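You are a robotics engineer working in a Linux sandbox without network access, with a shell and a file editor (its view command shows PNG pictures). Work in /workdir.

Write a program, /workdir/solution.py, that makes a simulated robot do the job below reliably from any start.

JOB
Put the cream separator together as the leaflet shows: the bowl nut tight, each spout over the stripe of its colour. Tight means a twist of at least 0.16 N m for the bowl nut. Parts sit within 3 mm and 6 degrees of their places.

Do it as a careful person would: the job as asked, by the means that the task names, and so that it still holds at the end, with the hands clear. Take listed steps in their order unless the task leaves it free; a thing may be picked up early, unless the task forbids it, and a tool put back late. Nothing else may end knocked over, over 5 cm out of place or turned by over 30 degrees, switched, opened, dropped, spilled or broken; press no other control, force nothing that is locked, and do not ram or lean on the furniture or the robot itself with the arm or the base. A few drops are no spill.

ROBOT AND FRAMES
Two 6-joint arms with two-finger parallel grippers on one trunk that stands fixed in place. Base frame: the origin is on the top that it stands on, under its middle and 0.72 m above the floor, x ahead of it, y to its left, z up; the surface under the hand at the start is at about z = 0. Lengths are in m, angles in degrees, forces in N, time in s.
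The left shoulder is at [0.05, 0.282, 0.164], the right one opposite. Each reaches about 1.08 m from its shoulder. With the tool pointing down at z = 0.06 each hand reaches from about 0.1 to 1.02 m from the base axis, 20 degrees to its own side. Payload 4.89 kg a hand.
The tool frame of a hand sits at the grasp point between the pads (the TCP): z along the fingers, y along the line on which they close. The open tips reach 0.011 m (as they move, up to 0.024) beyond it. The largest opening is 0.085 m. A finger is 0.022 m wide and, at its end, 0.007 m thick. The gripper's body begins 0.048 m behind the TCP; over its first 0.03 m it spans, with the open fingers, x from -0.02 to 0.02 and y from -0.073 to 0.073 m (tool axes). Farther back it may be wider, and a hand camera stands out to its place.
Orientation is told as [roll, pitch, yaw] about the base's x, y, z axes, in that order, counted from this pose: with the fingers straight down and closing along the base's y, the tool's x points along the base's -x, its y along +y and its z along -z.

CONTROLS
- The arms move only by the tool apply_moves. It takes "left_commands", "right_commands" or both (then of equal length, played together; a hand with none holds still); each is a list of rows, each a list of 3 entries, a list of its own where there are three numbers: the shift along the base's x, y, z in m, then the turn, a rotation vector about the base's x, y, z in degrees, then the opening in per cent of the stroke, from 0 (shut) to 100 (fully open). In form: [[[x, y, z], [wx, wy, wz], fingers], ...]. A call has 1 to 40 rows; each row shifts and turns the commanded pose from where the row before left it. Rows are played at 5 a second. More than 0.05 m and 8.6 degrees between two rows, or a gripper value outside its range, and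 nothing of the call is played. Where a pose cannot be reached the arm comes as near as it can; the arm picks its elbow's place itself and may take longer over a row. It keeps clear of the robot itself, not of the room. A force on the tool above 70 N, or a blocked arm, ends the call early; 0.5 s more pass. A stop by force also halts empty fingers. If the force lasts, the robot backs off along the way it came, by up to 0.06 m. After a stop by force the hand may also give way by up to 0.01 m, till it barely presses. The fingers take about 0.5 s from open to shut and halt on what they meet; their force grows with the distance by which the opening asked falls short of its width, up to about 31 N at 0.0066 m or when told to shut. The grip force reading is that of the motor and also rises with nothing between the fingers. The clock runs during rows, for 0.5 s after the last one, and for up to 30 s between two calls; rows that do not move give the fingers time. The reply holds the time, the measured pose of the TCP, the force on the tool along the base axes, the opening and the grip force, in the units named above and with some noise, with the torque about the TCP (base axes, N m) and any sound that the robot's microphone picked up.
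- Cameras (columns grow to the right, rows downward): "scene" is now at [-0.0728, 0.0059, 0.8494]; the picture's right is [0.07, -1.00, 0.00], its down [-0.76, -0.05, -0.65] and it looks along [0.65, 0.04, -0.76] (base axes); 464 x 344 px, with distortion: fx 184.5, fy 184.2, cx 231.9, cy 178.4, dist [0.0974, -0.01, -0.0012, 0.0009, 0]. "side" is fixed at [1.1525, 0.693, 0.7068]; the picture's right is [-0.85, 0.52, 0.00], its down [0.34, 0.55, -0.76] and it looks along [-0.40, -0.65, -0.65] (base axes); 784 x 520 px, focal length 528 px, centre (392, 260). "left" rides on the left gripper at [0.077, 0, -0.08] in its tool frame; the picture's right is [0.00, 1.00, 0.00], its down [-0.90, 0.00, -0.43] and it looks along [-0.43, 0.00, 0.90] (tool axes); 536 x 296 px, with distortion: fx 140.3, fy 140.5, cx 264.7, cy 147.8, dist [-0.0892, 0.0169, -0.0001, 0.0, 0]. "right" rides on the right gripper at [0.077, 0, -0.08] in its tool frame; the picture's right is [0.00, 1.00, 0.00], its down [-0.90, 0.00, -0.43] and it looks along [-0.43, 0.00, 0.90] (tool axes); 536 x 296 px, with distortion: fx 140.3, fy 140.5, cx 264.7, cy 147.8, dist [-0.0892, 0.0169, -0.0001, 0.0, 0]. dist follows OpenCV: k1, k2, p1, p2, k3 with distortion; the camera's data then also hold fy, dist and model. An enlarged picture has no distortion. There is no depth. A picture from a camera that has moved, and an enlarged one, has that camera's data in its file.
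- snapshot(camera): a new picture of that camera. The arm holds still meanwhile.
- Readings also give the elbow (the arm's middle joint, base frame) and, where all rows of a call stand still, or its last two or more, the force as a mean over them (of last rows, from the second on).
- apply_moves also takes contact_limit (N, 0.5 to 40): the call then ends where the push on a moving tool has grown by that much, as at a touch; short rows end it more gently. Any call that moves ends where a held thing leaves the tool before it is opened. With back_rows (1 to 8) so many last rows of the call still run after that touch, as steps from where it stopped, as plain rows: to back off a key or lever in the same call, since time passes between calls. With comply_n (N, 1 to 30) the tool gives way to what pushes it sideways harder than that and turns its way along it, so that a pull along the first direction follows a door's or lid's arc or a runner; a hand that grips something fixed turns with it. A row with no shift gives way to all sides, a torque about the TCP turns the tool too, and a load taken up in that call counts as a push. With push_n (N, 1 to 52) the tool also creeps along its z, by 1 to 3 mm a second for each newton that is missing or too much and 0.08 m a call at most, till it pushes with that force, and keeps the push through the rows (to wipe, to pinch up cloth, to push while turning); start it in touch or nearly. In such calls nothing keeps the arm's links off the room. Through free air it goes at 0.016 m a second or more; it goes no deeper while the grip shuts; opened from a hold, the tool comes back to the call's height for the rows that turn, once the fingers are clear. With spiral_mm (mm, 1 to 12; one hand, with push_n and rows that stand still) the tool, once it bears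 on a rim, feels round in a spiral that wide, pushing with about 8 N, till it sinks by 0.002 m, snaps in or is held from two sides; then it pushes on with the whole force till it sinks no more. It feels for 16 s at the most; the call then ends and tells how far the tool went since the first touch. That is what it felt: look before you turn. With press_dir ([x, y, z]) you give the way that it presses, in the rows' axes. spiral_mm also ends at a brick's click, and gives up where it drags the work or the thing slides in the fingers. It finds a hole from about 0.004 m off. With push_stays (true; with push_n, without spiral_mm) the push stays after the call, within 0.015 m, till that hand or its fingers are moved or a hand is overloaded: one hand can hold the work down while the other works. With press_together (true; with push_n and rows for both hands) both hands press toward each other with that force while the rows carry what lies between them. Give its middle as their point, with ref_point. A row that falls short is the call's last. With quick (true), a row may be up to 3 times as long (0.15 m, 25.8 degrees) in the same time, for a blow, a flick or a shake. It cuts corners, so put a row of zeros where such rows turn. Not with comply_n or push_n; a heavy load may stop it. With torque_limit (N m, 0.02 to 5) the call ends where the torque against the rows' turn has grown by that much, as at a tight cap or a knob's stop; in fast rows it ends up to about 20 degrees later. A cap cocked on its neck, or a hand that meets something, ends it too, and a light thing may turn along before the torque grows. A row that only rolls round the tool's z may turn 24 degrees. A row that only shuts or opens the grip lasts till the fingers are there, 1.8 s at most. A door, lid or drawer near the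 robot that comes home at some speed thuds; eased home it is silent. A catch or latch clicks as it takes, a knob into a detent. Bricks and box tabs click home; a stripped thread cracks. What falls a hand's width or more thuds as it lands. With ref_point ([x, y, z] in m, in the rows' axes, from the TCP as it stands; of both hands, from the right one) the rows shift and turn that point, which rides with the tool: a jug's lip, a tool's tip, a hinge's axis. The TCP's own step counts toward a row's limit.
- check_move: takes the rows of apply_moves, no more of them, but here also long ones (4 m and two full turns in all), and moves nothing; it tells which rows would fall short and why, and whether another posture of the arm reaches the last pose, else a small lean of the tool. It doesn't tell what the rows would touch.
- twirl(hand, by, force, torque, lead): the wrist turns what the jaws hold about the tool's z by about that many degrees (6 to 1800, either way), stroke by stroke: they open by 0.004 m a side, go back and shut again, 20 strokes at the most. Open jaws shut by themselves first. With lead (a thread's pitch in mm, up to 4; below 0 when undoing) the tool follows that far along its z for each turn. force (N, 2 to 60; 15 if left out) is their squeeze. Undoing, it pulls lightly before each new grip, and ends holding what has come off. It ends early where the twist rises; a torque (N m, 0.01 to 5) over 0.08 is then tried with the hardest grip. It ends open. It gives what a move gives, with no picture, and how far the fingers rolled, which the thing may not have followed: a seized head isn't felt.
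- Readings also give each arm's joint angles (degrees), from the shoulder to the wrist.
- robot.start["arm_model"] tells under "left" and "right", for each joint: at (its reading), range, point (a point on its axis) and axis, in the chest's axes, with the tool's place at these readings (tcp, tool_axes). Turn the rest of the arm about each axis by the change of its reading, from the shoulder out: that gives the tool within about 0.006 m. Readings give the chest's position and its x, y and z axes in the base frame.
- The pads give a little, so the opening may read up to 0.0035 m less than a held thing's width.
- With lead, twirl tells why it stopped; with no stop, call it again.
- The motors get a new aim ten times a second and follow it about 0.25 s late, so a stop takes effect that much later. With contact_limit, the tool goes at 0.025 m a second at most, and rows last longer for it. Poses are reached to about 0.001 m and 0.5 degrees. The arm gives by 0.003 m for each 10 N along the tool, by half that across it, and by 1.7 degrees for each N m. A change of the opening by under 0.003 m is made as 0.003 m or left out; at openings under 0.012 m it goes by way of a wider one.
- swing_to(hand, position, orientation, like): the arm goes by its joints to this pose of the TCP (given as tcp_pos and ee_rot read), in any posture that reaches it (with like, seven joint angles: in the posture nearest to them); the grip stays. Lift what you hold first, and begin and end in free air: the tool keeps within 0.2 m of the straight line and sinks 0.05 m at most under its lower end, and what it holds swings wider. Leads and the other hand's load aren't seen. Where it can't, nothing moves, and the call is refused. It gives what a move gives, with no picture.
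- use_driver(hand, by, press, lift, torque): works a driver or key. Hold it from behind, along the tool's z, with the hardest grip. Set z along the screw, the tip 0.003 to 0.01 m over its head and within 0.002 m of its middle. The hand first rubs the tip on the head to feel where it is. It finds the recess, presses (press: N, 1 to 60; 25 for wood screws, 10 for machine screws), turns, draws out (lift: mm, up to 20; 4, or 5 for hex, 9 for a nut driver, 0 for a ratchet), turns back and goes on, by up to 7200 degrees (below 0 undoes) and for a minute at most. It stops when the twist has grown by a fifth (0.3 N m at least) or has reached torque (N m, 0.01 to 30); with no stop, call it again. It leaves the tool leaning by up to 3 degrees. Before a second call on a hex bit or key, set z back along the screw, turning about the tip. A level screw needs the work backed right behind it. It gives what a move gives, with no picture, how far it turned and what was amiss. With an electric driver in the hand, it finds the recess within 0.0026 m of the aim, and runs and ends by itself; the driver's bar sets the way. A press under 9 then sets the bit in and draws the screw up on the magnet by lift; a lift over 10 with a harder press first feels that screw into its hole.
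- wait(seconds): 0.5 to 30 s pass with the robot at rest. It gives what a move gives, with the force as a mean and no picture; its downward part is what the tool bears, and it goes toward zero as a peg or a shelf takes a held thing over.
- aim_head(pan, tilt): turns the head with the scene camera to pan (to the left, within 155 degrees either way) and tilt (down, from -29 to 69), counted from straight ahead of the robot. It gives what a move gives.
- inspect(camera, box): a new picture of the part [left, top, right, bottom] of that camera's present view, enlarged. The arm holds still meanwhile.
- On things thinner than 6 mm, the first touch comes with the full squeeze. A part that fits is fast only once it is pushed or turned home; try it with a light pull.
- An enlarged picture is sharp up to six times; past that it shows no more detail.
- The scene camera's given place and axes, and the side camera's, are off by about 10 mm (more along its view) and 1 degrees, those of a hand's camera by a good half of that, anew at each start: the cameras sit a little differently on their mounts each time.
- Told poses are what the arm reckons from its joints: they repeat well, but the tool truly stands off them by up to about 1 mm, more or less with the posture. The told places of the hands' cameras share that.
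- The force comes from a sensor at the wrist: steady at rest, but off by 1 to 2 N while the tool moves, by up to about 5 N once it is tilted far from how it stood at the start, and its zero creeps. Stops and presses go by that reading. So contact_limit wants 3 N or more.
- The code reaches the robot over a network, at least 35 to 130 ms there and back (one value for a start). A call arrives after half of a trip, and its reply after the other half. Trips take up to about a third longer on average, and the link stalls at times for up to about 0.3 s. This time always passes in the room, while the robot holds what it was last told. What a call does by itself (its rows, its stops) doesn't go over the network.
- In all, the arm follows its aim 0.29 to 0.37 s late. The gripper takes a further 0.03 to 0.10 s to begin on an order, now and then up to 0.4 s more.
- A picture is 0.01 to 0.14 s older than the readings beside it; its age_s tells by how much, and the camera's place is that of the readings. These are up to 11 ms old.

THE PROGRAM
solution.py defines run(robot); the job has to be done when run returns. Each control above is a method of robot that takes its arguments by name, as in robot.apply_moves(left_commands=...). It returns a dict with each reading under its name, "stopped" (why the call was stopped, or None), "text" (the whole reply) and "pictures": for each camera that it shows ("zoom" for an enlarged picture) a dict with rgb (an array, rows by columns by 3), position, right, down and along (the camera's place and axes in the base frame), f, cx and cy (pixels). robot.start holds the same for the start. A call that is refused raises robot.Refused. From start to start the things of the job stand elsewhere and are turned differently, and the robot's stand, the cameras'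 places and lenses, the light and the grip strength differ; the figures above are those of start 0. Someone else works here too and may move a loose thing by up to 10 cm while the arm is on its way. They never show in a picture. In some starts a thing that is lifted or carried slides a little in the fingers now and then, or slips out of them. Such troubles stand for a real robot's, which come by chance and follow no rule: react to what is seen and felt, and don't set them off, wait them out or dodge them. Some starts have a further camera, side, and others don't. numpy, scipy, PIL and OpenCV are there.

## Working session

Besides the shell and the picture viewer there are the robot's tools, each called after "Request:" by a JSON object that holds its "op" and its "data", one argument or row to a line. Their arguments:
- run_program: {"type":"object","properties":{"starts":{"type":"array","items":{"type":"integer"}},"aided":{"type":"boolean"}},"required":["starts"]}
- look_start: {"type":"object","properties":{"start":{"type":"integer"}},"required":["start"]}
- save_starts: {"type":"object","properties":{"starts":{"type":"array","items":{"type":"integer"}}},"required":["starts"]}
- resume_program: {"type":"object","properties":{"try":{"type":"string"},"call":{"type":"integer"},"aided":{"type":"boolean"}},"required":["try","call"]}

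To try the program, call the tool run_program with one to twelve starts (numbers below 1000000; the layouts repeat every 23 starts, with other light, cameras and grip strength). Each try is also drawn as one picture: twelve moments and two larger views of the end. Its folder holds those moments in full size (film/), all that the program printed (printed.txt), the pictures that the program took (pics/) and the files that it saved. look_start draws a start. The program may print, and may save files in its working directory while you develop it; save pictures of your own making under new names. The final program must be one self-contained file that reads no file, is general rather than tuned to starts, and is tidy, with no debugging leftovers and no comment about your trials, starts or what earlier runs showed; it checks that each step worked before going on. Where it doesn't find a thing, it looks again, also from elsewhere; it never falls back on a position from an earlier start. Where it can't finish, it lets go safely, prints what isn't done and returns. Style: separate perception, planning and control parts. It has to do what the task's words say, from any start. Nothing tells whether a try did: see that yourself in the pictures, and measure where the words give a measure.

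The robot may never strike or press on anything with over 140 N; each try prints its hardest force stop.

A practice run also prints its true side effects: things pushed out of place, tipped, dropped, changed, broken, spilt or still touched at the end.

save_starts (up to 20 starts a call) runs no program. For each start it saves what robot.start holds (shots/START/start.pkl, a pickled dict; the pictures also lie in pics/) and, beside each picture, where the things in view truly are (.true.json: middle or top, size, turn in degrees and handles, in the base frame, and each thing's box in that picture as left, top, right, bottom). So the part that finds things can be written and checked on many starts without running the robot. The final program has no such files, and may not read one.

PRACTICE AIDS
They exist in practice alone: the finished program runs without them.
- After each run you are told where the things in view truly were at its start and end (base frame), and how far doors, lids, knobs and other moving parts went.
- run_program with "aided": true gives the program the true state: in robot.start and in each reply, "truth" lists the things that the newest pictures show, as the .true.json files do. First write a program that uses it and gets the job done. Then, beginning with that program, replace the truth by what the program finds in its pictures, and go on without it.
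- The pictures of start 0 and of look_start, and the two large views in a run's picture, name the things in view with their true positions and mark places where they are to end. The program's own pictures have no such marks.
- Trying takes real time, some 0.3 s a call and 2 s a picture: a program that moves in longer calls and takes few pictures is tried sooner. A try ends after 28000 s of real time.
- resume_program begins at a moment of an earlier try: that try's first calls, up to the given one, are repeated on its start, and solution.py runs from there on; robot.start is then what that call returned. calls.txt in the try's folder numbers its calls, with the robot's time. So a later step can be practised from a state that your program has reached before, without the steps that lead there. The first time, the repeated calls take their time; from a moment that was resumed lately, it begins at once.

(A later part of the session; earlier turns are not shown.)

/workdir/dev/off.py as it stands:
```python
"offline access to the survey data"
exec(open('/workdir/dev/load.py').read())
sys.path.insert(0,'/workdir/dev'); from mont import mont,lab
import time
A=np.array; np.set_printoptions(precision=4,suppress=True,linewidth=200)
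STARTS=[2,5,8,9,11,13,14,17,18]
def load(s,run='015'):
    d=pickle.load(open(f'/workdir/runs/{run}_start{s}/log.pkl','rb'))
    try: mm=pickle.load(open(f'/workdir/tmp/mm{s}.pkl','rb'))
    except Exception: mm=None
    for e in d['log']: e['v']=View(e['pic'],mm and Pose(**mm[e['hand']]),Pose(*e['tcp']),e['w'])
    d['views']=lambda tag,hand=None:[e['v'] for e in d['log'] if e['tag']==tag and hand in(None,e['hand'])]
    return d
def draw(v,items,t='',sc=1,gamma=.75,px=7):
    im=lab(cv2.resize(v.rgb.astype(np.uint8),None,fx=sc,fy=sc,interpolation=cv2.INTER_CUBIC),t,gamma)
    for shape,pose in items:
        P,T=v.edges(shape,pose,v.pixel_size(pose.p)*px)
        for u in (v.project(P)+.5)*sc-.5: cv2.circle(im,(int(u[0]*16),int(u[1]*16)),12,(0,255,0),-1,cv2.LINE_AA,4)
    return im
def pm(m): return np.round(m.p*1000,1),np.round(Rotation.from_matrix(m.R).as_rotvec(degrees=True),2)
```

```bash
cd /workdir; cat src/80_fitter.py src/25_job.py
```

```text
# --------------------------------------------------------------------------- control: fitting the parts

NUDGES = [np.zeros(3)] + [level(degrees) * far for far, first in ((0.0012, 0), (0.0024, 30))
                          for degrees in np.array([0, 180, 120, 300, 240, 60]) + first]
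SPRING = 0.0013
SNUG, TIGHT, WELL_TIGHT = 0.07, 0.2, 0.31


class Fitter:
    """Picks parts up, sets them in their places and tightens the nut."""

    def __init__(self, crew, scout, scene):
        self.crew, self.scout, self.scene, self.planner = crew, scout, scene, crew.planner
        self.snug = False

    def bring(self, side, goal, opening):
        if not self.crew.bring(side, goal, opening):
            raise Trouble(f"the {side} hand has no free way")
        return self.crew.hands[side]

    @staticmethod
    def lower(hand, tool):
        """Brings a hand over a pose and down to it; returns whether it touched something."""
        over = Pose((*tool.p[:2], max(tool.p[2], hand.pose.p[2])), tool.R)
        return hand.feel(over, tool) if hand.pose.apart(over) > 0.001 else hand.feel(tool)

    @staticmethod
    def shut(hand, grip):
        hand.fingers(grip.squeeze)
        if not hand.grips(grip):
            width = hand.width
            hand.fingers(grip.opening)
            raise Trouble(f"the fingers shut to {width / MM:.0f} mm, not to {grip.width / MM:.0f} mm")

    def grasp(self, hand, tool, grip):
        """Lowers the open hand to a pose and shuts it on what should be there."""
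        if hand.pose.apart(tool) > 0.0008 and self.lower(hand, tool) and hand.pose.p[2] > tool.p[2] + 0.002:
            raise Trouble("the fingers met something on their way")
        self.shut(hand, grip)

    def pick(self, thing, way):
        hand, planned = self.bring(way.side, way.pick.hover, way.grip.opening), thing.pose
        self.scout.check(hand, thing)
        self.scout.check_round(hand, thing)
        if planned.apart(thing.pose) > 0.004 and not self.planner.stop(way.side, thing, way.grip, thing.pose, way.hold):
            raise Trouble("it stands otherwise than it seemed to")
        hover, tool = hand.pose.p[2], thing.pose * way.hold
        over = tool.raised(max(0.02, thing.points[:, 2].max() - tool.out(way.point)[2] + way.grip.depth + 0.008))
        if hover > over.p[2] + 0.02:
            if self.lower(hand, over):
                raise Trouble("the hand met something on its way")
            self.scout.check(hand, thing)
        try:
            self.grasp(hand, thing.pose * way.hold, way.grip)
        except Trouble:
            thing.misses.append(Pose(hand.pose.out(way.point), hand.pose.R))
            raise
        hand.thing, hand.held, hand.way = thing, way.hold.inverse(), way
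        hand.rise(hover - hand.pose.p[2])
        return hand

    def sight_stack(self, hand, step, views=()):
        mouth = self.scene.seat(step).raised(step.mouth - step.seat).p
        views = [*views, *hand.pictures(drum(mouth - UP * 0.03, 0.03 if step.onto is foot else 0.05, 0.03))]
        self.scene.sight_stack(views, mouth, [thing.solid for thing in self.scene.loose])

    def preview(self, way):
        """Looks at the stack with the empty hand, from about where that is going to hold the part."""
        yaw, pitch, _ = tool_angles(way.place.tool.R)
        lookout = Pose(way.place.tool.p + UP * 0.05, tool_axes(yaw, np.clip(pitch, -20, 20)))
        if self.crew.bring(way.side, lookout, way.grip.opening):
            self.sight_stack(self.crew.hands[way.side], way.step)

    def sight_load(self, hand):
        """Sets right by a picture how the thing sits in the fingers, and returns that picture."""
        views = hand.pictures(hand.thing.points)
        found = find_held(views, hand.thing, hand.pose, hand.width, hand.way.point, self.scene.solids(hand.thing))
        if found.support > SEEN and found.count > ENOUGH_EDGE:
            hand.held, hand.thing.pose = hand.pose.inverse() * found.pose, found.pose
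        return views

    def aim(self, hand, way):
        """The tool's pose that has the held thing on its seat, and how far over that it has to let go."""
        goal, R = self.scene.seat(way.step), way.place.tool.R
        axis = (R @ hand.held.R)[:, 2]
        share = max(0.0, 1 - way.grip.slack / max(angle(axis, goal.axis), 0.001))
        R = between(axis, axis + share * (goal.axis - axis)) @ R
        if hand.thing.kind.has_tube:
            R = turn("z", wrap(goal.yaw - Pose(R=R @ hand.held.R).yaw)) @ R
        tool = Pose(goal.p - R @ hand.held.p, R)
        room = self.planner.room(hand.side, hand.thing)
        within_reach = room.arm_room(tool.raised(way.step.approach)) > 0
        for drop in np.arange(way.place.drop, 1.5 * way.grip.drop + 1e-6, 0.002):
            if within_reach and room.clearance(tool.raised(drop), way.grip.opening, None, CLOSE) > -0.002:
                return tool, drop
        raise Trouble("it has slid too far in the fingers")

    def line_up(self, hand, way):
        """Brings the held thing over the mouth of its seat, till the pictures show it there."""
        for look in range(4):
            views = self.sight_load(hand)
            if look and not way.step.blind:
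                self.sight_stack(hand, way.step, views)
            tool, drop = self.aim(hand, way)
            tool = tool.raised(max(way.step.approach, drop + 0.002))
            if look and hand.pose.apart(tool) < 0.0025:
                return
            if self.lower(hand, tool):
                hand.rise(0.01)

    def carry(self, hand, way):
        if not self.crew.travel(hand, way.place.hover):
            raise Trouble("there is no free way to carry it")

    @staticmethod
    def release(hand, way, pose):
        thing, hand.thing = hand.thing, None
        if not way.place.drop:
            hand.rise(SPRING)
        hand.fingers(way.grip.opening)
        thing.pose = squared(thing.kind, pose)
        hand.rise(max(0.02, hand.haven.p[2] - hand.pose.p[2]))

    def centre(self, hand):
        """Draws a part that sits with play toward the stand's axis, so that the plays do not add up."""
        off = (self.scene.centre - hand.thing.pose.p) * [1, 1, 0]
        if np.linalg.norm(off) > 0.0012:
            hand.go(hand.pose.shifted(off * min(0.7, 0.0015 / np.linalg.norm(off))))

    def insert(self, hand, way):
        """Carries the held thing to its seat, feels it in and lets go."""
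        self.carry(hand, way)
        for nudge in NUDGES:
            self.line_up(hand, way)
            tool, drop = self.aim(hand, way)
            touched = self.lower(hand, tool.shifted(nudge).raised(drop or -0.004))
            if not touched or hand.pose.p[2] < tool.p[2] + drop + 0.003:
                break
            hand.rise(tool.p[2] + way.step.approach - hand.pose.p[2] + 0.001)
        else:
            raise Trouble("it does not go into its place")
        if way.step.play:
            self.centre(hand)
        if way.step.screw:
            hand.roll(-way.step.screw, THREAD_LEAD, torque_limit=SNUG)
        self.release(hand, way, self.scene.seat(way.step))

    def set_down(self, hand, way):
        """Carries the held thing to a place of rest, sets it down by touch and looks how it lies.
        One that is left leaning tips over, and has to be found anew."""
        thing, hand.held = hand.thing, way.hold.inverse()
        self.carry(hand, way)
        self.lower(hand, way.place.tool.raised(0.002 if way.place.drop else -0.002))
        self.release(hand, way, way.goal)
        thing.lost = way.goal.tilt > UPRIGHT and thing.kind is not stopper
        if not thing.lost:
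            self.scout.check(hand, thing)

    def take_over(self, hand, tool, grip):
        """Has a hand go straight ahead to a pose, and shut on what the other hand holds."""
        hand.feel(tool)
        self.shut(hand, grip)

    def turn_over(self, hand, way):
        """Has the other hand take a cone that is held upside down, roll it over and give it back.
        Returns the way on to its seat."""
        thing, helper, grip = hand.thing, self.crew.hands[OTHER[hand.side]], RIM_GRIPS[0]
        cradle, hold = self.planner.cradle(helper.side), grip.tool(0, 0)
        self.sight_load(hand)
        if not (self.crew.travel(hand, self.planner.offering(hand.side, hand.held, upright=False))
                and self.crew.travel(helper, cradle.shifted(-cradle.axis * 0.12), SIDE_GRIP.opening)):
            raise Trouble("the hands have no free way to meet")
        self.sight_load(hand)
        hand.go(self.planner.offering(hand.side, hand.held, upright=False))
        try:
            self.take_over(helper, cradle, SIDE_GRIP)
            hand.thing, thing.lost = None, True
            hand.fingers(grip.opening)
            hand.back_off(0.09)
            helper.roll(-180 * helper.arm.outward, axis=helper.pose.axis)
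            tool = self.planner.offering(hand.side, hold.inverse(), upright=True)
            hand.go(tool.shifted(-tool.axis * 0.09))
            self.take_over(hand, tool, grip)
            way = replace(way, grip=grip, point=grip.point(0), hold=hold, start=self.scene.seat(way.step))
            hand.thing, hand.held, hand.way, thing.lost = thing, hold.inverse(), way, False
        finally:
            helper.fingers(STROKE)
            helper.back_off(0.12)
            helper.roll(helper.arm.posture(helper.pose)[1], axis=helper.pose.axis)
        way = self.crew.park(helper.side) and self.planner.placing(thing, way, hand.pose, [way.start])
        if not way:
            raise Trouble("there is no way on to its seat")
        return way

    def move(self, thing, way):
        """Takes a thing the way that is planned for it, and makes sure that it gets there."""
        if way.step and way.step.blind:
            self.preview(way)
        hand = self.pick(thing, way)
        if not way.step:
            self.set_down(hand, way)
            return
        self.insert(hand, self.turn_over(hand, way) if way.turns_over else way)
        if not self.scout.is_seated(thing, way.step, hand):
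            raise Trouble("it does not sit right")

    def let_go(self):
        """Frees both hands; what one of them carries is set down on the board."""
        for hand in self.crew.hands.values():
            if hand.thing:
                way = self.planner.refuge(hand.thing, hand.way, hand.haven)
                if not way:
                    raise Trouble("there is no place to set it down")
                self.set_down(hand, way)
            elif hand.opening < hand.width - 0.002:
                hand.fingers(min(STROKE, hand.width + 0.015))

    @staticmethod
    def wind_back(hand, end):
        """Lets go of the nut and rolls back to the end of the wrist's range."""
        hand.fingers(nut.grips[0].width + 0.009)
        hand.roll(end - hand.arm.posture(hand.pose)[1], step=23)

    @staticmethod
    def draw_tight(hand, rest):
        """Turns a snug nut on by small steps, till it is well tight or the fingers slide on it. Returns the
        torque that two readings bear out."""
        twists = [0.0, 0.0]
        while len(twists) < 26 and twists[-2] < WELL_TIGHT and sum(twist > TIGHT for twist in twists) < 5:
            hand.roll(-10, THREAD_LEAD)
            twists = sorted([*twists, hand.twist - rest])
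        return twists[-2]

    def screw(self, hand, place):
        """Turns the nut down stroke by stroke, and on till it is tight. Returns the torque that it reached."""
        end = hand.arm.roll_range - 10
        for _ in range(16):
            self.wind_back(hand, end)
            rest = hand.twist
            self.grasp(hand, Pose(place, hand.pose.R), nut.grips[0])
            twist = self.draw_tight(hand, (rest + hand.twist) / 2) if self.snug else 0.0
            if twist > TIGHT:
                return twist
            self.snug = twist > SNUG or hand.roll(-end - hand.arm.posture(hand.pose)[1], THREAD_LEAD, torque_limit=SNUG)
            place = (*place[:2], hand.pose.p[2])
        raise Trouble("the nut turns without getting tight")

    def tighten(self, nut_thing, side, hold, turning):
        """The hand of one side holds the bowl by its hood while the other turns the nut tight."""
        holder = self.bring(side, hold.hover, STROKE)
        self.grasp(holder, hold.tool, HOOD_HOLD)
        turner = self.crew.hands[OTHER[side]]
        if not self.crew.travel(turner, turning.hover, nut.grips[0].opening):
            raise Trouble("there is no free way to the nut")
        twist = self.screw(turner, turning.tool.p)
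        nut_thing.pose = nut_thing.pose.raised(turner.pose.p[2] - turning.tool.p[2])
        turner.fingers(nut.grips[0].opening)
        turner.rise(0.04)
        self.crew.park(turner.side)
        holder.fingers(STROKE)
        holder.go(hold.hover, step=0.02)
        if twist < TIGHT:
            raise Trouble(f"the nut reached only {twist:.2f} N m")
# --------------------------------------------------------------------------- models: how parts are held and where they go

BOARD = 0.010
TIP_FLOOR = -0.0025
KNOB = 0.0725
STOPPER_BALANCE = 0.055
THREAD_LEAD = 0.00175
NUT_RUN = 0.011


@dataclass(frozen=True)
class Grip:
    """A way to hold a part. The pads close to a width round a point at some height in the part: on its axis,
    or on its wall at a radius. That point lies some depth behind their tips and aside from their middle.
    The part may be let go up to some drop over its place, and lean by some slack in degrees.
    A grip that is wider than its opening spreads the fingers in a hole."""
    height: float
    depth: float
    width: float
    opening: float
    pitches: tuple
    radius: float = 0.0
    aside: float = 0.0
    drop: float = 0.0
    slack: float = 1.0
    fits: bool = True

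    @property
    def spreads(self):
        return self.width > self.opening

    @property
    def squeeze(self):
        return 0.016 if self.spreads else max(0.0, self.width - 0.012)

    def point(self, pitch):
        """The held point in the tool's frame."""
        return np.array([np.sign(pitch) * self.aside, 0, finger_reach(self.width) - self.depth])

    def tool(self, azimuth, pitch, wall=1):
        """The tool's pose in the part's frame."""
        R = tool_axes(azimuth, pitch)
        return Pose(UP * self.height + R[:, 1] * wall * self.radius - R @ self.point(pitch), R)


def either(*pitches):
    return tuple(signed for pitch in pitches for signed in dict.fromkeys((pitch, -pitch)))


def wall_grip(rim, depth=0.010):
    return Grip(rim, depth, 0.005, 0.016, (-20, -10, 20, 10, -30, 30, 0), radius=0.0467)


def righting_grip(height, depth, width, pitches):
    return Grip(height, depth, width, min(width + 0.014, STROKE), either(*pitches), drop=0.016, fits=False)


RIM_GRIPS = (Grip(0.001, 0.005, 0.058, 0.070, either(0, 10, 20, 30), drop=0.024),
             Grip(0.001, 0.005, 0.058, 0.070, either(42, 50), aside=0.005, drop=0.024),
             Grip(0.001, 0.006, 0.058, 0.070, (180, *either(168)), drop=0.016, fits=False))
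SIDE_GRIP = Grip(0.001, 0.009, 0.058, 0.072, (90,))


@dataclass(eq=False)
class Kind:
    """A kind of thing: its shape, its colour as log(red / green) and log(blue / green), and its grips.
    It waits with its bottom at some height, maybe on a perch. It may fall over and lie at some tilts, and
    tips upright by itself from some leans."""
    name: str
    shape: Shape
    hue: tuple
    grips: tuple = ()
    count: int = 1
    height: float = BOARD
    perch: Shape = None
    has_tube: bool = False
    falls: tuple = ()
    leans: tuple = ()

    @property
    def body(self):
        return self.shape.parts[0] if self.has_tube else self.shape


STEEL, BRASS = (0.09, -0.10), (0.33, -0.53)
base = Kind("stand", BASE, (0.43, -0.14))
foot = Kind("bowl foot", FOOT, STEEL, falls=(111,), leans=(20,),
            grips=(Grip(0.070, 0.016, 0.012, 0.040, either(0, 10, 20, 30)), righting_grip(0.046, 0.01, 0.012, (60, 75, 90))))
ring = Kind("rubber ring", RING, (0.68, -0.23), height=0.022, perch=RAILS, grips=(
    Grip(-0.0015, 0, 0.0055, 0.015, (-48,), radius=0.03275, aside=0.011, drop=0.012, slack=4),
    Grip(0.0003, 0, 0.0055, 0.015, (-48, -43), radius=0.03275, aside=0.011, slack=4, fits=False)))
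distributor = Kind("distributor", DISTRIBUTOR, BRASS, falls=(107,), leans=(20, 35), grips=(
    Grip(0.042, 0.016, 0.022, 0.045, either(0, 10, 20, 30)), righting_grip(0.039, 0.006, 0.022, (60, 75, 90, 107))))
disc = Kind("cone disc", DISC, STEEL, count=8, height=0.022, perch=PEG, falls=(180,),
            grips=(*RIM_GRIPS, Grip(0.0123, 0, 0.006, 0, either(45, 32), aside=0.011, drop=0.012, fits=False)))
top_cone = Kind("green top cone", TOP_CONE, (-0.25, -0.34), height=0.022, perch=PEG, falls=(120, 180),
                grips=(Grip(0.0225, 0.004, 0.0296, 0.045, either(0, 10, 18)), *RIM_GRIPS))
hood = Kind("bowl hood", HOOD, STEEL, falls=(90, 119), leans=(20, 35), grips=(
    Grip(0.0595, 0.005, 0.0387, 0.055, either(0, 10, 20)), Grip(0.026, 0.007, 0.0707, STROKE, either(20, 30)),
    righting_grip(0.024, 0.012, 0.0707, (50, 70, 90))))
nut = Kind("bowl nut", NUT, BRASS, falls=(90,), leans=(25, 45), grips=(
    Grip(0.007, 0.005, 0.0294, 0.045, (0,)), Grip(0.009, 0.004, 0.0294, 0.045, either(12, 24), aside=0.003, fits=False),
    righting_grip(0.0066, 0.005, 0.0294, (55, 75, 90, 110))))
milk_spout = Kind("blue spout", MILK_SPOUT, (-0.15, 0.11), (wall_grip(0.0863, 0.0085),), has_tube=True)
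cream_spout = Kind("yellow spout", CREAM_SPOUT, (0.22, -0.67), (wall_grip(0.034),), has_tube=True)
chamber = Kind("float chamber", CHAMBER, STEEL, (wall_grip(0.0446),))
tin_float = Kind("float", FLOAT, STEEL, (Grip(0.022, 0.004, 0.016, 0.032, either(0, 10, 20, 28), aside=0.003),
                                         Grip(0.0225, 0.004, 0.016, 0.032, either(42), aside=0.006)))
tank = Kind("milk tank", TANK, (0.06, -0.05), (Grip(0.023, 0.008, 0.0239, 0.040, (0, 10, -10, -18)),
                                               Grip(0.023, 0.008, 0.0239, 0.040, (18,), fits=False)))
stopper = Kind("stopper", STOPPER, STEEL,
               (Grip(KNOB, 0.0055, 0.022, 0.040, either(45, 55, 35, 65, 20), aside=-0.005, slack=2.5),
                Grip(KNOB, 0.0055, 0.022, 0.036, either(90, 75, 105), fits=False),
                Grip(0.044, 0.003, 0.010, 0.024, either(90, 70, 110), fits=False)), falls=(84,))
holder = Kind("stopper's holder", HOLDER, (0.22, -0.14))
dasher = Kind("dasher", DASHER, (0.19, -0.12), height=0.0)
ON_BOARD = (foot, ring, distributor, disc, top_cone, hood, nut, milk_spout, cream_spout, chamber, tin_float, tank, holder)
HOOD_HOLD = Grip(0.0175, 0.008, 0.0707, STROKE, (75, 77))


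@dataclass
class Step:
    """A step of the leaflet. The part goes onto another one; its bottom meets that one's mouth on its way
    down to the seat (both counted from the stand's bottom). A screwed part is turned on by some degrees.
    A step is blind if the hand's camera does not see the mouth well while the part is held. A seated part may seem
    too high or off centre by some doubt, and may have play."""
    kind: Kind
    onto: Kind
    mouth: float
    seat: float
    screw: float = 0.0
    blind: bool = False
    doubt: float = 0.003
    play: bool = False

    @property
    def approach(self):
        """How high over its seat the part is lined up."""
        return self.mouth - self.seat + 0.006


STEPS = (Step(foot, base, 0.0905, 0.0761),
         Step(ring, foot, 0.101, 0.0917, doubt=0.005),
         Step(distributor, foot, 0.1721, 0.0957, doubt=0.002),
         *(Step(disc, distributor, 0.1721, 0.098 + 0.00315 * k, doubt=0.002) for k in range(disc.count)),
         Step(top_cone, distributor, 0.1721, 0.1227, doubt=0.002),
         Step(hood, foot, 0.1721, 0.0975, blind=True),
         Step(nut, foot, 0.174, 0.172, screw=150),
         Step(milk_spout, base, 0.0783, 0.070, play=True),
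         Step(cream_spout, milk_spout, 0.1563, 0.1502, blind=True, play=True),
         Step(chamber, cream_spout, 0.1842, 0.178, blind=True, play=True),
         Step(tin_float, chamber, 0.1984, 0.1877, doubt=0.002),
         Step(tank, chamber, 0.2226, 0.2159, blind=True, play=True),
         Step(stopper, tank, 0.2484, 0.2261, blind=True))
```

```bash
cd /workdir; cat build.py dev/tail.py dev/rep.py tmp/h4.py; cat tmp/mc.py | head -120
```

```text
"usage: build.py [final] [resume=runs/NNN_startS:TAG] [stop=N] [exp=file]"
import glob,sys,re
opt=dict(a.split('=') if '=' in a else (a,1) for a in sys.argv[1:])
txt='\n\n'.join(open(f).read().strip('\n')+'\n' for f in sorted(glob.glob('/workdir/src/*.py')))
if 'final' not in opt:
    res=None
    if 'resume' in opt:
        d,tag=opt['resume'].split(':'); res=f'/workdir/{d}/c/{tag}.pkl'
        print([l for l in open(f'/workdir/{d}/dev.txt') if f'==== {tag} ' in l])
    txt+=f"\nRESUME={res!r}; STOP_AT={opt.get('stop')}; EXPERIMENT={('/workdir/'+opt['exp']) if 'exp' in opt else None!r}\n"+open('/workdir/dev/tail.py').read()
compile(txt,'solution.py','exec'); open('/workdir/solution.py','w').write(txt); print(len(txt.split('\n')),'lines')


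# ======== DEV TAIL (not part of the final program)
import sys, types, pickle, time, io, traceback
_mod = types.ModuleType('sol'); sys.modules['sol'] = _mod
for _k, _v in list(globals().items()):
    if isinstance(_v, type) and _v.__module__ == __name__: _v.__module__ = 'sol'; setattr(_mod, _k, _v)
_G = globals()
_NAMED = {id(v): k for k, v in _G.items() if isinstance(v, (Kind, Shape))}
_NAMED.update({id(s): ('step', i) for i, s in enumerate(STEPS)})
class _P(pickle.Pickler):
    def persistent_id(s, o):
        if isinstance(o, View): return ('view', o.n, o.told.inverse() * o.camera)
        return _NAMED.get(id(o))
class _U(pickle.Unpickler):
    views = {}
    def persistent_load(s, k):
        if isinstance(k, str): return _G[k]
        if k[0] == 'step': return STEPS[k[1]]
        pic, tool, w = pickle.load(open(f'{s.dir}/v/{k[1]}.pkl', 'rb')); v = View(pic, k[2], tool, w); v.n = k[1]; return v
def _dump(o, path): _P(open(path, 'wb')).dump(o)
def _load(path):
    u = _U(open(path, 'rb')); u.dir = path.rsplit('/', 2)[0]; return u.load()
class _D: calls = 0; t = 0.0; truth = {}; nv = 0; nl = 0; log = None; job = None
def _log(*a):
    if _D.log: print(f'{_D.calls:4d} {_D.t:6.1f}', *a, file=_D.log, flush=True)
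def _mm(v): return '(' + ','.join(f'{x * 1000:.1f}' for x in v) + ')'
def _name(shape): return _NAMED.get(id(shape), 'STACK')
_TRUE = dict(FOOT='bowl foot', RING='rubber ring', DISTRIBUTOR='brass distributor', DISC='cone disc', TOP_CONE='green top cone', HOOD='bowl hood', NUT='bowl nut',
             CHAMBER='float chamber', FLOAT='tin float', TANK='milk tank', STOPPER='tap stopper', MILK_SPOUT='blue milk spout', CREAM_SPOUT='yellow cream spout')
def _vs_truth(shape, pose):
    mid = pose.out(shape.middle); ts = [t for t in _D.truth if t['name'] == _TRUE.get(_name(shape))]
    if not ts: return ''
    t = min(ts, key=lambda t: np.linalg.norm(mid - t['centre']))
    return f" | true{_mm(np.array(t['centre']) - mid)} tilt {t['tilt']}" + (f" yaw {t['yaw']}" if 'SPOUT' in _name(shape) else '')
class _Robot:
    def __init__(s, robot, start): s.r = robot; s.start = start; s.Refused = robot.Refused
    def __getattr__(s, name):
        def f(**k):
            r = getattr(s.r, name)(**k); _D.calls += 1; _D.t = r.get('time', _D.t)
            if r.get('truth') and name == 'inspect': _D.truth = r['truth']
            odd = [l[:160] for l in r['text'].split('\n') if not l.startswith(('left_', 'right_', 'time', 'chest', 'head', 'left joints', 'right joints', 'stops so', 'hardest'))]
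            if name == 'apply_moves':
                side = [x for x in k if x.endswith('commands')][0].split('_')[0]; rows = k[side + '_commands']
                R = Rotation.from_euler('xyz', r[side + '_ee_rot'], degrees=True).as_matrix() @ DOWN
                _log(f"    {side[0]} {len(rows)}{'c' * ('contact_limit' in k)}{'t' * ('torque_limit' in k)} {_mm(r[side + '_tcp_pos'])} {np.round(tool_angles(R), 1)} w{r[side + '_gripper_width'] * 1000:.1f} F{r[side + '_contact_force']} Mz{r[side + '_moment'][2]}",
                     'STOP' if r['stopped'] else '', *[l for l in odd if 'asked' not in l])
                if 'leant' in r['text']: print('LEANT', _D.calls, [l for l in odd if 'leant' in l])
            return r
        return f
def _patch():
    import os
    os.makedirs('v', exist_ok=True); os.makedirs('l', exist_ok=True); os.makedirs('c', exist_ok=True); _D.log = open('dev.txt', 'w')
    init = View.__init__
    def vinit(s, picture, mount=None, tool=None, width=0.085):
        init(s, picture, mount, tool, width); _D.nv += 1; s.n = _D.nv
        if tool is not None: pickle.dump((dict(picture), tool, width), open(f'v/{s.n}.pkl', 'wb'))
    View.__init__ = vinit
    def note(who, views, shape, poses, a, k, f):
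            _D.nl += 1; _dump((who, views, shape, poses, a, k, f), f'l/{_D.nl}.pkl'); ref = poses[len(poses) // 2]
            if who == 'take_seat': ref = ref.raised(-.007)
            _log(f"  L{_D.nl} {who} {_name(shape)} s{f.support:.2f} n{f.count} d{_mm(f.pose.p - ref.p)} a{angle(f.pose.axis, ref.axis):.1f} tilt{f.pose.tilt:.1f}"
                 + (f' yaw{f.pose.yaw:.1f}' if 'SPOUT' in _name(shape) else '') + _vs_truth(shape, f.pose))
    loc = _G['locate']
    def locate(views, shape, poses, *a, **k):
        f = loc(views, shape, poses, *a, **k); who = sys._getframe(1).f_code.co_name
        if who == 'locate_part': return f
        if who == 'fit_lying_stopper': who = 'confirm' if sys._getframe(2).f_code.co_name == 'confirm' and a[0][0] == .003 else 'calibrate'
        if who != 'calibrate':
            note(who, views, shape, poses, a, k, f)
        return f
    _G['locate'] = locate
    lp = _G['locate_part']
    def locate_part(views, kind, poses, *a):
        f = lp(views, kind, poses, *a); note(sys._getframe(1).f_code.co_name, views, kind.shape, poses, a, {}, f); return f
    _G['locate_part'] = locate_part
    def wrap_(cls, name, show):
        old = getattr(cls, name)
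        def new(s, *a, **k):
            t = time.process_time(); r = old(s, *a, **k); txt = show(s, r, *a)
            if txt: _log(name, txt, f'[{time.process_time() - t:.1f}s]')
            return r
        setattr(cls, name, new)
    def way(s, w, thing, *a):
        return f"{thing.kind.name} " + (f"{w.side} {np.round(tool_angles(w.pick.tool.R))}>{np.round(tool_angles(w.place.tool.R))} from {_mm(w.start.p)} t{w.start.tilt:.0f}>{w.goal.tilt:.0f} drop {w.place.drop:.3f} c{w.pick.cost:.1f},{w.place.cost:.1f}" if w else 'NONE')
    for n in ('fitting', 'relay', 'refuge'): wrap_(Planner, n, way)
    wrap_(Planner, 'clearing', lambda s, r, *a: way(s, r[1], r[0]) if r else 'NONE')
    _dt = Fitter.draw_tight; Fitter.draw_tight = staticmethod(lambda h, rest: (lambda r: (_log('twist', f'{r:.3f}'), r)[1])(_dt(h, rest)))
    wrap_(Scout, 'calibrate', lambda s, r, h: f"{h.side} {len(r)} views {_mm(h.mount.p)} base {_mm(s.scene.stack[0].pose.p)}")
    wrap_(Scene, 'confirm', lambda s, r, v, th, *a: r is not True and f'{th.kind.name} {r}')
    def strays(s, r, v, th, region):
        _D.nl += 1; _dump(('search', v, s, th, region), f'l/{_D.nl}.pkl')
        return f'L{_D.nl} {th.kind.name} {len(v)}v ' + ' ; '.join(f's{f.support:.2f} n{f.count} {_mm(f.pose.p)} tilt {f.pose.tilt:.0f}' + (_vs_truth(th.kind.shape, f.pose) if k == 0 else '') for k, f in enumerate(r[:3]))
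    wrap_(Scene, 'strays', strays)
    wrap_(Scout, 'take_stock', lambda s, r: f"stripes {list(s.scene.stripes.values())} missing {[k.name for k in (*ON_BOARD, stopper) if s.scene.lacks(k)]} furniture "
          + ' '.join(_mm(p.p - s.scene.stack[0].pose.p) for p in list(s.scene.furniture.values())[:2]) + ' stopper ' + ' '.join(_mm(t.middle) + f'{t.pose.tilt:.0f}' for t in s.scene.loose if t.kind is stopper))
    ins = Job.insist
    def insist(s, task, action):
        n = len(s.scene.stack) - 1; tag = f"{n}{'t' if task.startswith('tight') else ''}"
        _dump(dict(scene=vars(s.scene), tight=s.tight, calls=_D.calls, hands={k: (h.mount, h.opening, h.lens, h.told_camera) for k, h in s.crew.hands.items()}), f'c/{tag}.pkl')
        _log(f'==== {tag} {task}')
        if STOP_AT is not None and n >= STOP_AT: raise Trouble('dev stop')
        return ins(s, task, action)
    Job.insist = insist
    tinit = Trouble.__init__
    def trouble(s, text): tinit(s, text); _log('!!!!', text)
    Trouble.__init__ = trouble
def run(robot):
    _patch(); start = robot.start
    if RESUME:
        ck = _load(RESUME); start = {**pickle.load(open(RESUME.rsplit('/', 2)[0] + '/c/start.pkl', 'rb')), **{k: v for k, v in robot.start.items() if k != 'pictures'}}; _D.calls = ck['calls']
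    pickle.dump(dict(start), open('c/start.pkl', 'wb'))
    job = _D.job = Job(_Robot(robot, start))
    if RESUME:
        vars(job.scene).update(ck['scene']); job.tight = ck['tight']
        for k, h in job.crew.hands.items(): h.mount, h.opening, h.lens, h.told_camera = ck['hands'][k]
    try:
        if EXPERIMENT: exec(open(EXPERIMENT).read(), _G); experiment(job); return
        job.assemble()
    except Trouble as trouble: print(f"Giving up: {trouble}")
    except Exception: traceback.print_exc(file=sys.stdout)
    job.withdraw(); job.report(); print(f'dev: {_D.calls} calls, {_D.t:.0f} s, cpu {time.process_time():.0f}')
"offline replay helpers: L(run,n) loads a logged locate call; show(run,[n...]) draws them to tmp/a.png"
exec(open('/workdir/dev/off.py').read())
RESUME=STOP_AT=EXPERIMENT=None
exec(open('/workdir/dev/tail.py').read())
def rdir(run): return glob.glob(f'/workdir/runs/{run}')[0]
def L(run,n): return _load(f'{rdir(run)}/l/{n}.pkl')
def CK(run,tag):
    ck=_load(f'{rdir(run)}/c/{tag}.pkl'); sc=Scene(); vars(sc).update(ck['scene']); st=pickle.load(open(f'{rdir(run)}/c/start.pkl','rb'))
    return sc,Planner(sc,{h:Arm(st['arm_model'][h],A(st['chest position'])) for h in OTHER}),ck
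def grid(ims,cols,out='/workdir/tmp/a.png'):
    ims=[cv2.resize(i,ims[0].shape[1::-1]) for i in ims]; ims+=[ims[0]*0]*(-len(ims)%cols)
    cv2.imwrite(out,np.vstack([np.hstack(ims[i:i+cols]) for i in range(0,len(ims),cols)]))
def show(items,cols=3,sc=1,last=False):
    ims=[]
    for run,n in items:
        r=L(run,n)
        if r[0]=='search': ims+=[draw(v,[r[3].solid],f'{n} search',sc) for v in r[1][:3]]; continue
        who,views,shape,poses,a,k,f=r
        for v in (views[-1:] if last else views):
            im=lab(cv2.resize(v.rgb.astype(np.uint8),None,fx=sc,fy=sc,interpolation=cv2.INTER_CUBIC),f'{n} {who} {_name(shape)} {f.support:.2f}',.75)
            P,T=v.edges(shape,f.pose,v.pixel_size(f.pose.p)*9,a[2] if len(a)>2 else ())
            for u in (v.project(P)+.5)*sc-.5: cv2.circle(im,(int(u[0]*16),int(u[1]*16)),12,(0,255,0),-1,cv2.LINE_AA,4)
            ims.append(im)
    grid(ims,cols)
if __name__=='__main__' and sys.argv[0].endswith('rep.py'): show([(sys.argv[1],int(n)) for n in sys.argv[2:]])
def blame(room,tool,near=.03):
    links,roll,spare=room.arm.posture(tool); o=[]
    for k,l in enumerate(links):
        c,r=link_balls([l])
        for sh,p in room.solids:
            d=(sh.distance(p.into(c))-r).min()
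            if d<near: o.append(f'{k}:{_name(sh)}:{d*1000:.0f}')
    e=links[0][1]-links[0][0]
    return f'bearing {room.arm.bearing(tool):.1f} elev {np.degrees(np.arctan2(e[2],e@level(room.arm.bearing(tool)))):.1f} spare {spare:.3f}',o
exec(open('/workdir/dev/rep.py').read())
for run in ('032_start88','032_start85'):
    sc,pl,ck=CK(run,'14t')
    print(run,[(t.kind.name,_mm(t.pose.p),round(t.pose.tilt)) for t in sc.loose])
    st=[t for t in sc.loose if t.kind is stopper][0]
    t=time.time(); r=pl.tightening(*sc.stack[::-1][:2]); print('as is',r and (r[0],np.round(tool_angles(r[1].tool.R))),time.time()-t)
    st.pose=Pose((.614,-.079,0))
    t=time.time(); r=pl.tightening(*sc.stack[::-1][:2]); print('upright',r and (r[0],np.round(tool_angles(r[1].tool.R))),time.time()-t)
    hood_thing,nut_thing=sc.stack[-2:]
    for az in range(-60,0,6):
        tool=Pose(hood_thing.pose.p)*HOOD_HOLD.tool(az,75); room=pl.room('left')
        print(az,round(room.clearance(tool,STROKE,None,.02),4),round(room.arm.strain(tool),2),blame(room,tool,.01))
"planning-only play-through of made-up layouts: mc.py FIRST LAST STEP"
exec(open('/workdir/dev/rep.py').read())
import os, types, contextlib
RUNS={16:'032_start85',1:'031_start70',2:'032_start48',3:'024_start49',4:'027_start73',7:'032_start76',8:'032_start77',9:'027_start78',10:'027_start79',11:'027_start80',13:'024_start59',15:'024_start61',0:'032_start92',5:'031_start74',14:'027_start83',18:'027_start87',17:'032_start86',19:'032_start88'}
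SC=[CK(r,0)[0] for r in RUNS.values()]
VARY=(foot,distributor,hood,nut,milk_spout,cream_spout,tin_float,tank,stopper)
def one(sc,kind): return next((t for t in sc.loose if t.kind is kind),None)
def layout(seed):
    rng=np.random.default_rng(seed); run=list(RUNS.values())[rng.integers(len(RUNS))]; sc,pl,ck=CK(run,0); b=sc.stack[0].pose.p*[1,1,0]
    sc.centre=sc.stack[0].pose.p
    sc.loose=[t for t in sc.loose if t.kind not in VARY]
    for kind in VARY:
        for k in range(300):
            o=SC[rng.integers(len(SC))]; t=one(o,kind)
            if not t: continue
            jit=level(rng.uniform(0,360))*rng.uniform(0,.03)*(rng.random()<.35 or kind in (nut,stopper,tank) or k>20)
            m=(t.middle-o.stack[0].pose.p+b+jit)*[1,1,0]
            if kind is stopper: pose=Pose(m+UP*sc.ground(m[None])[0]) if rng.random()<.15 else sc.settled(m,rng.uniform(0,360))
            else: pose=Pose(m+UP*BOARD,turn('z',(t.pose.yaw if rng.random()<.7 else rng.uniform(0,360))*kind.has_tube))
            new=Thing(kind,pose)
            if min(sh.distance(p.into(new.points)).min() for sh,p in sc.solids()+[(LEAFLET_ROOM,sc.furniture[LEAFLET_ROOM])])>.003 and (kind is stopper or sc.ground(m[None])[0]): break
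        sc.loose.append(new)
    return run,sc,pl
def desc(p):
    a,b=tool_angles(p.pick.tool.R),tool_angles(p.place.tool.R); return f'{p.side[0]} y{a[0]:.0f}>{b[0]:.0f} p{a[1]:.0f}'
def play(sc,pl):
    out=[]; job=object.__new__(Job); job.scene=sc; job.tight=False; N=types.SimpleNamespace
    def move(th,way):
        if way.step: sc.loose.remove(th); th.pose=sc.seat(way.step); sc.stack.append(th)
        else: th.pose=squared(th.kind,way.goal); out.append(f'[{len(sc.stack)-1}: {th.kind.name.split()[0]} {desc(way)}]')
    def tighten(n,*a): n.pose=n.pose.raised(-NUT_RUN)
    job.crew=N(planner=pl); job.scout=N(recover=lambda s:False); job.fitter=N(move=move,tighten=tighten,let_go=lambda:None)
    def insist(task,action):
        for k in range(8):
            if action(): return
        raise Trouble('loops')
    job.insist=insist
    try: job.assemble(); return 'ok',out
    except Trouble as e: return f'FAIL at {len(sc.stack)-1} {STEPS[len(sc.stack)-1].kind.name}: {e}',out
if sys.argv[0].endswith('mc.py'):
    for seed in range(*map(int,sys.argv[1:4])):
        run,sc,pl=layout(seed); t=time.process_time()
        try: res,out=play(sc,pl)
        except Exception: res,out='CRASH '+traceback.format_exc()[-400:],[]
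        print(seed,run,np.round(sc.stack[0].pose.p[:2],2),res,' '.join(out),f'{time.process_time()-t:.0f}s',flush=True)
```

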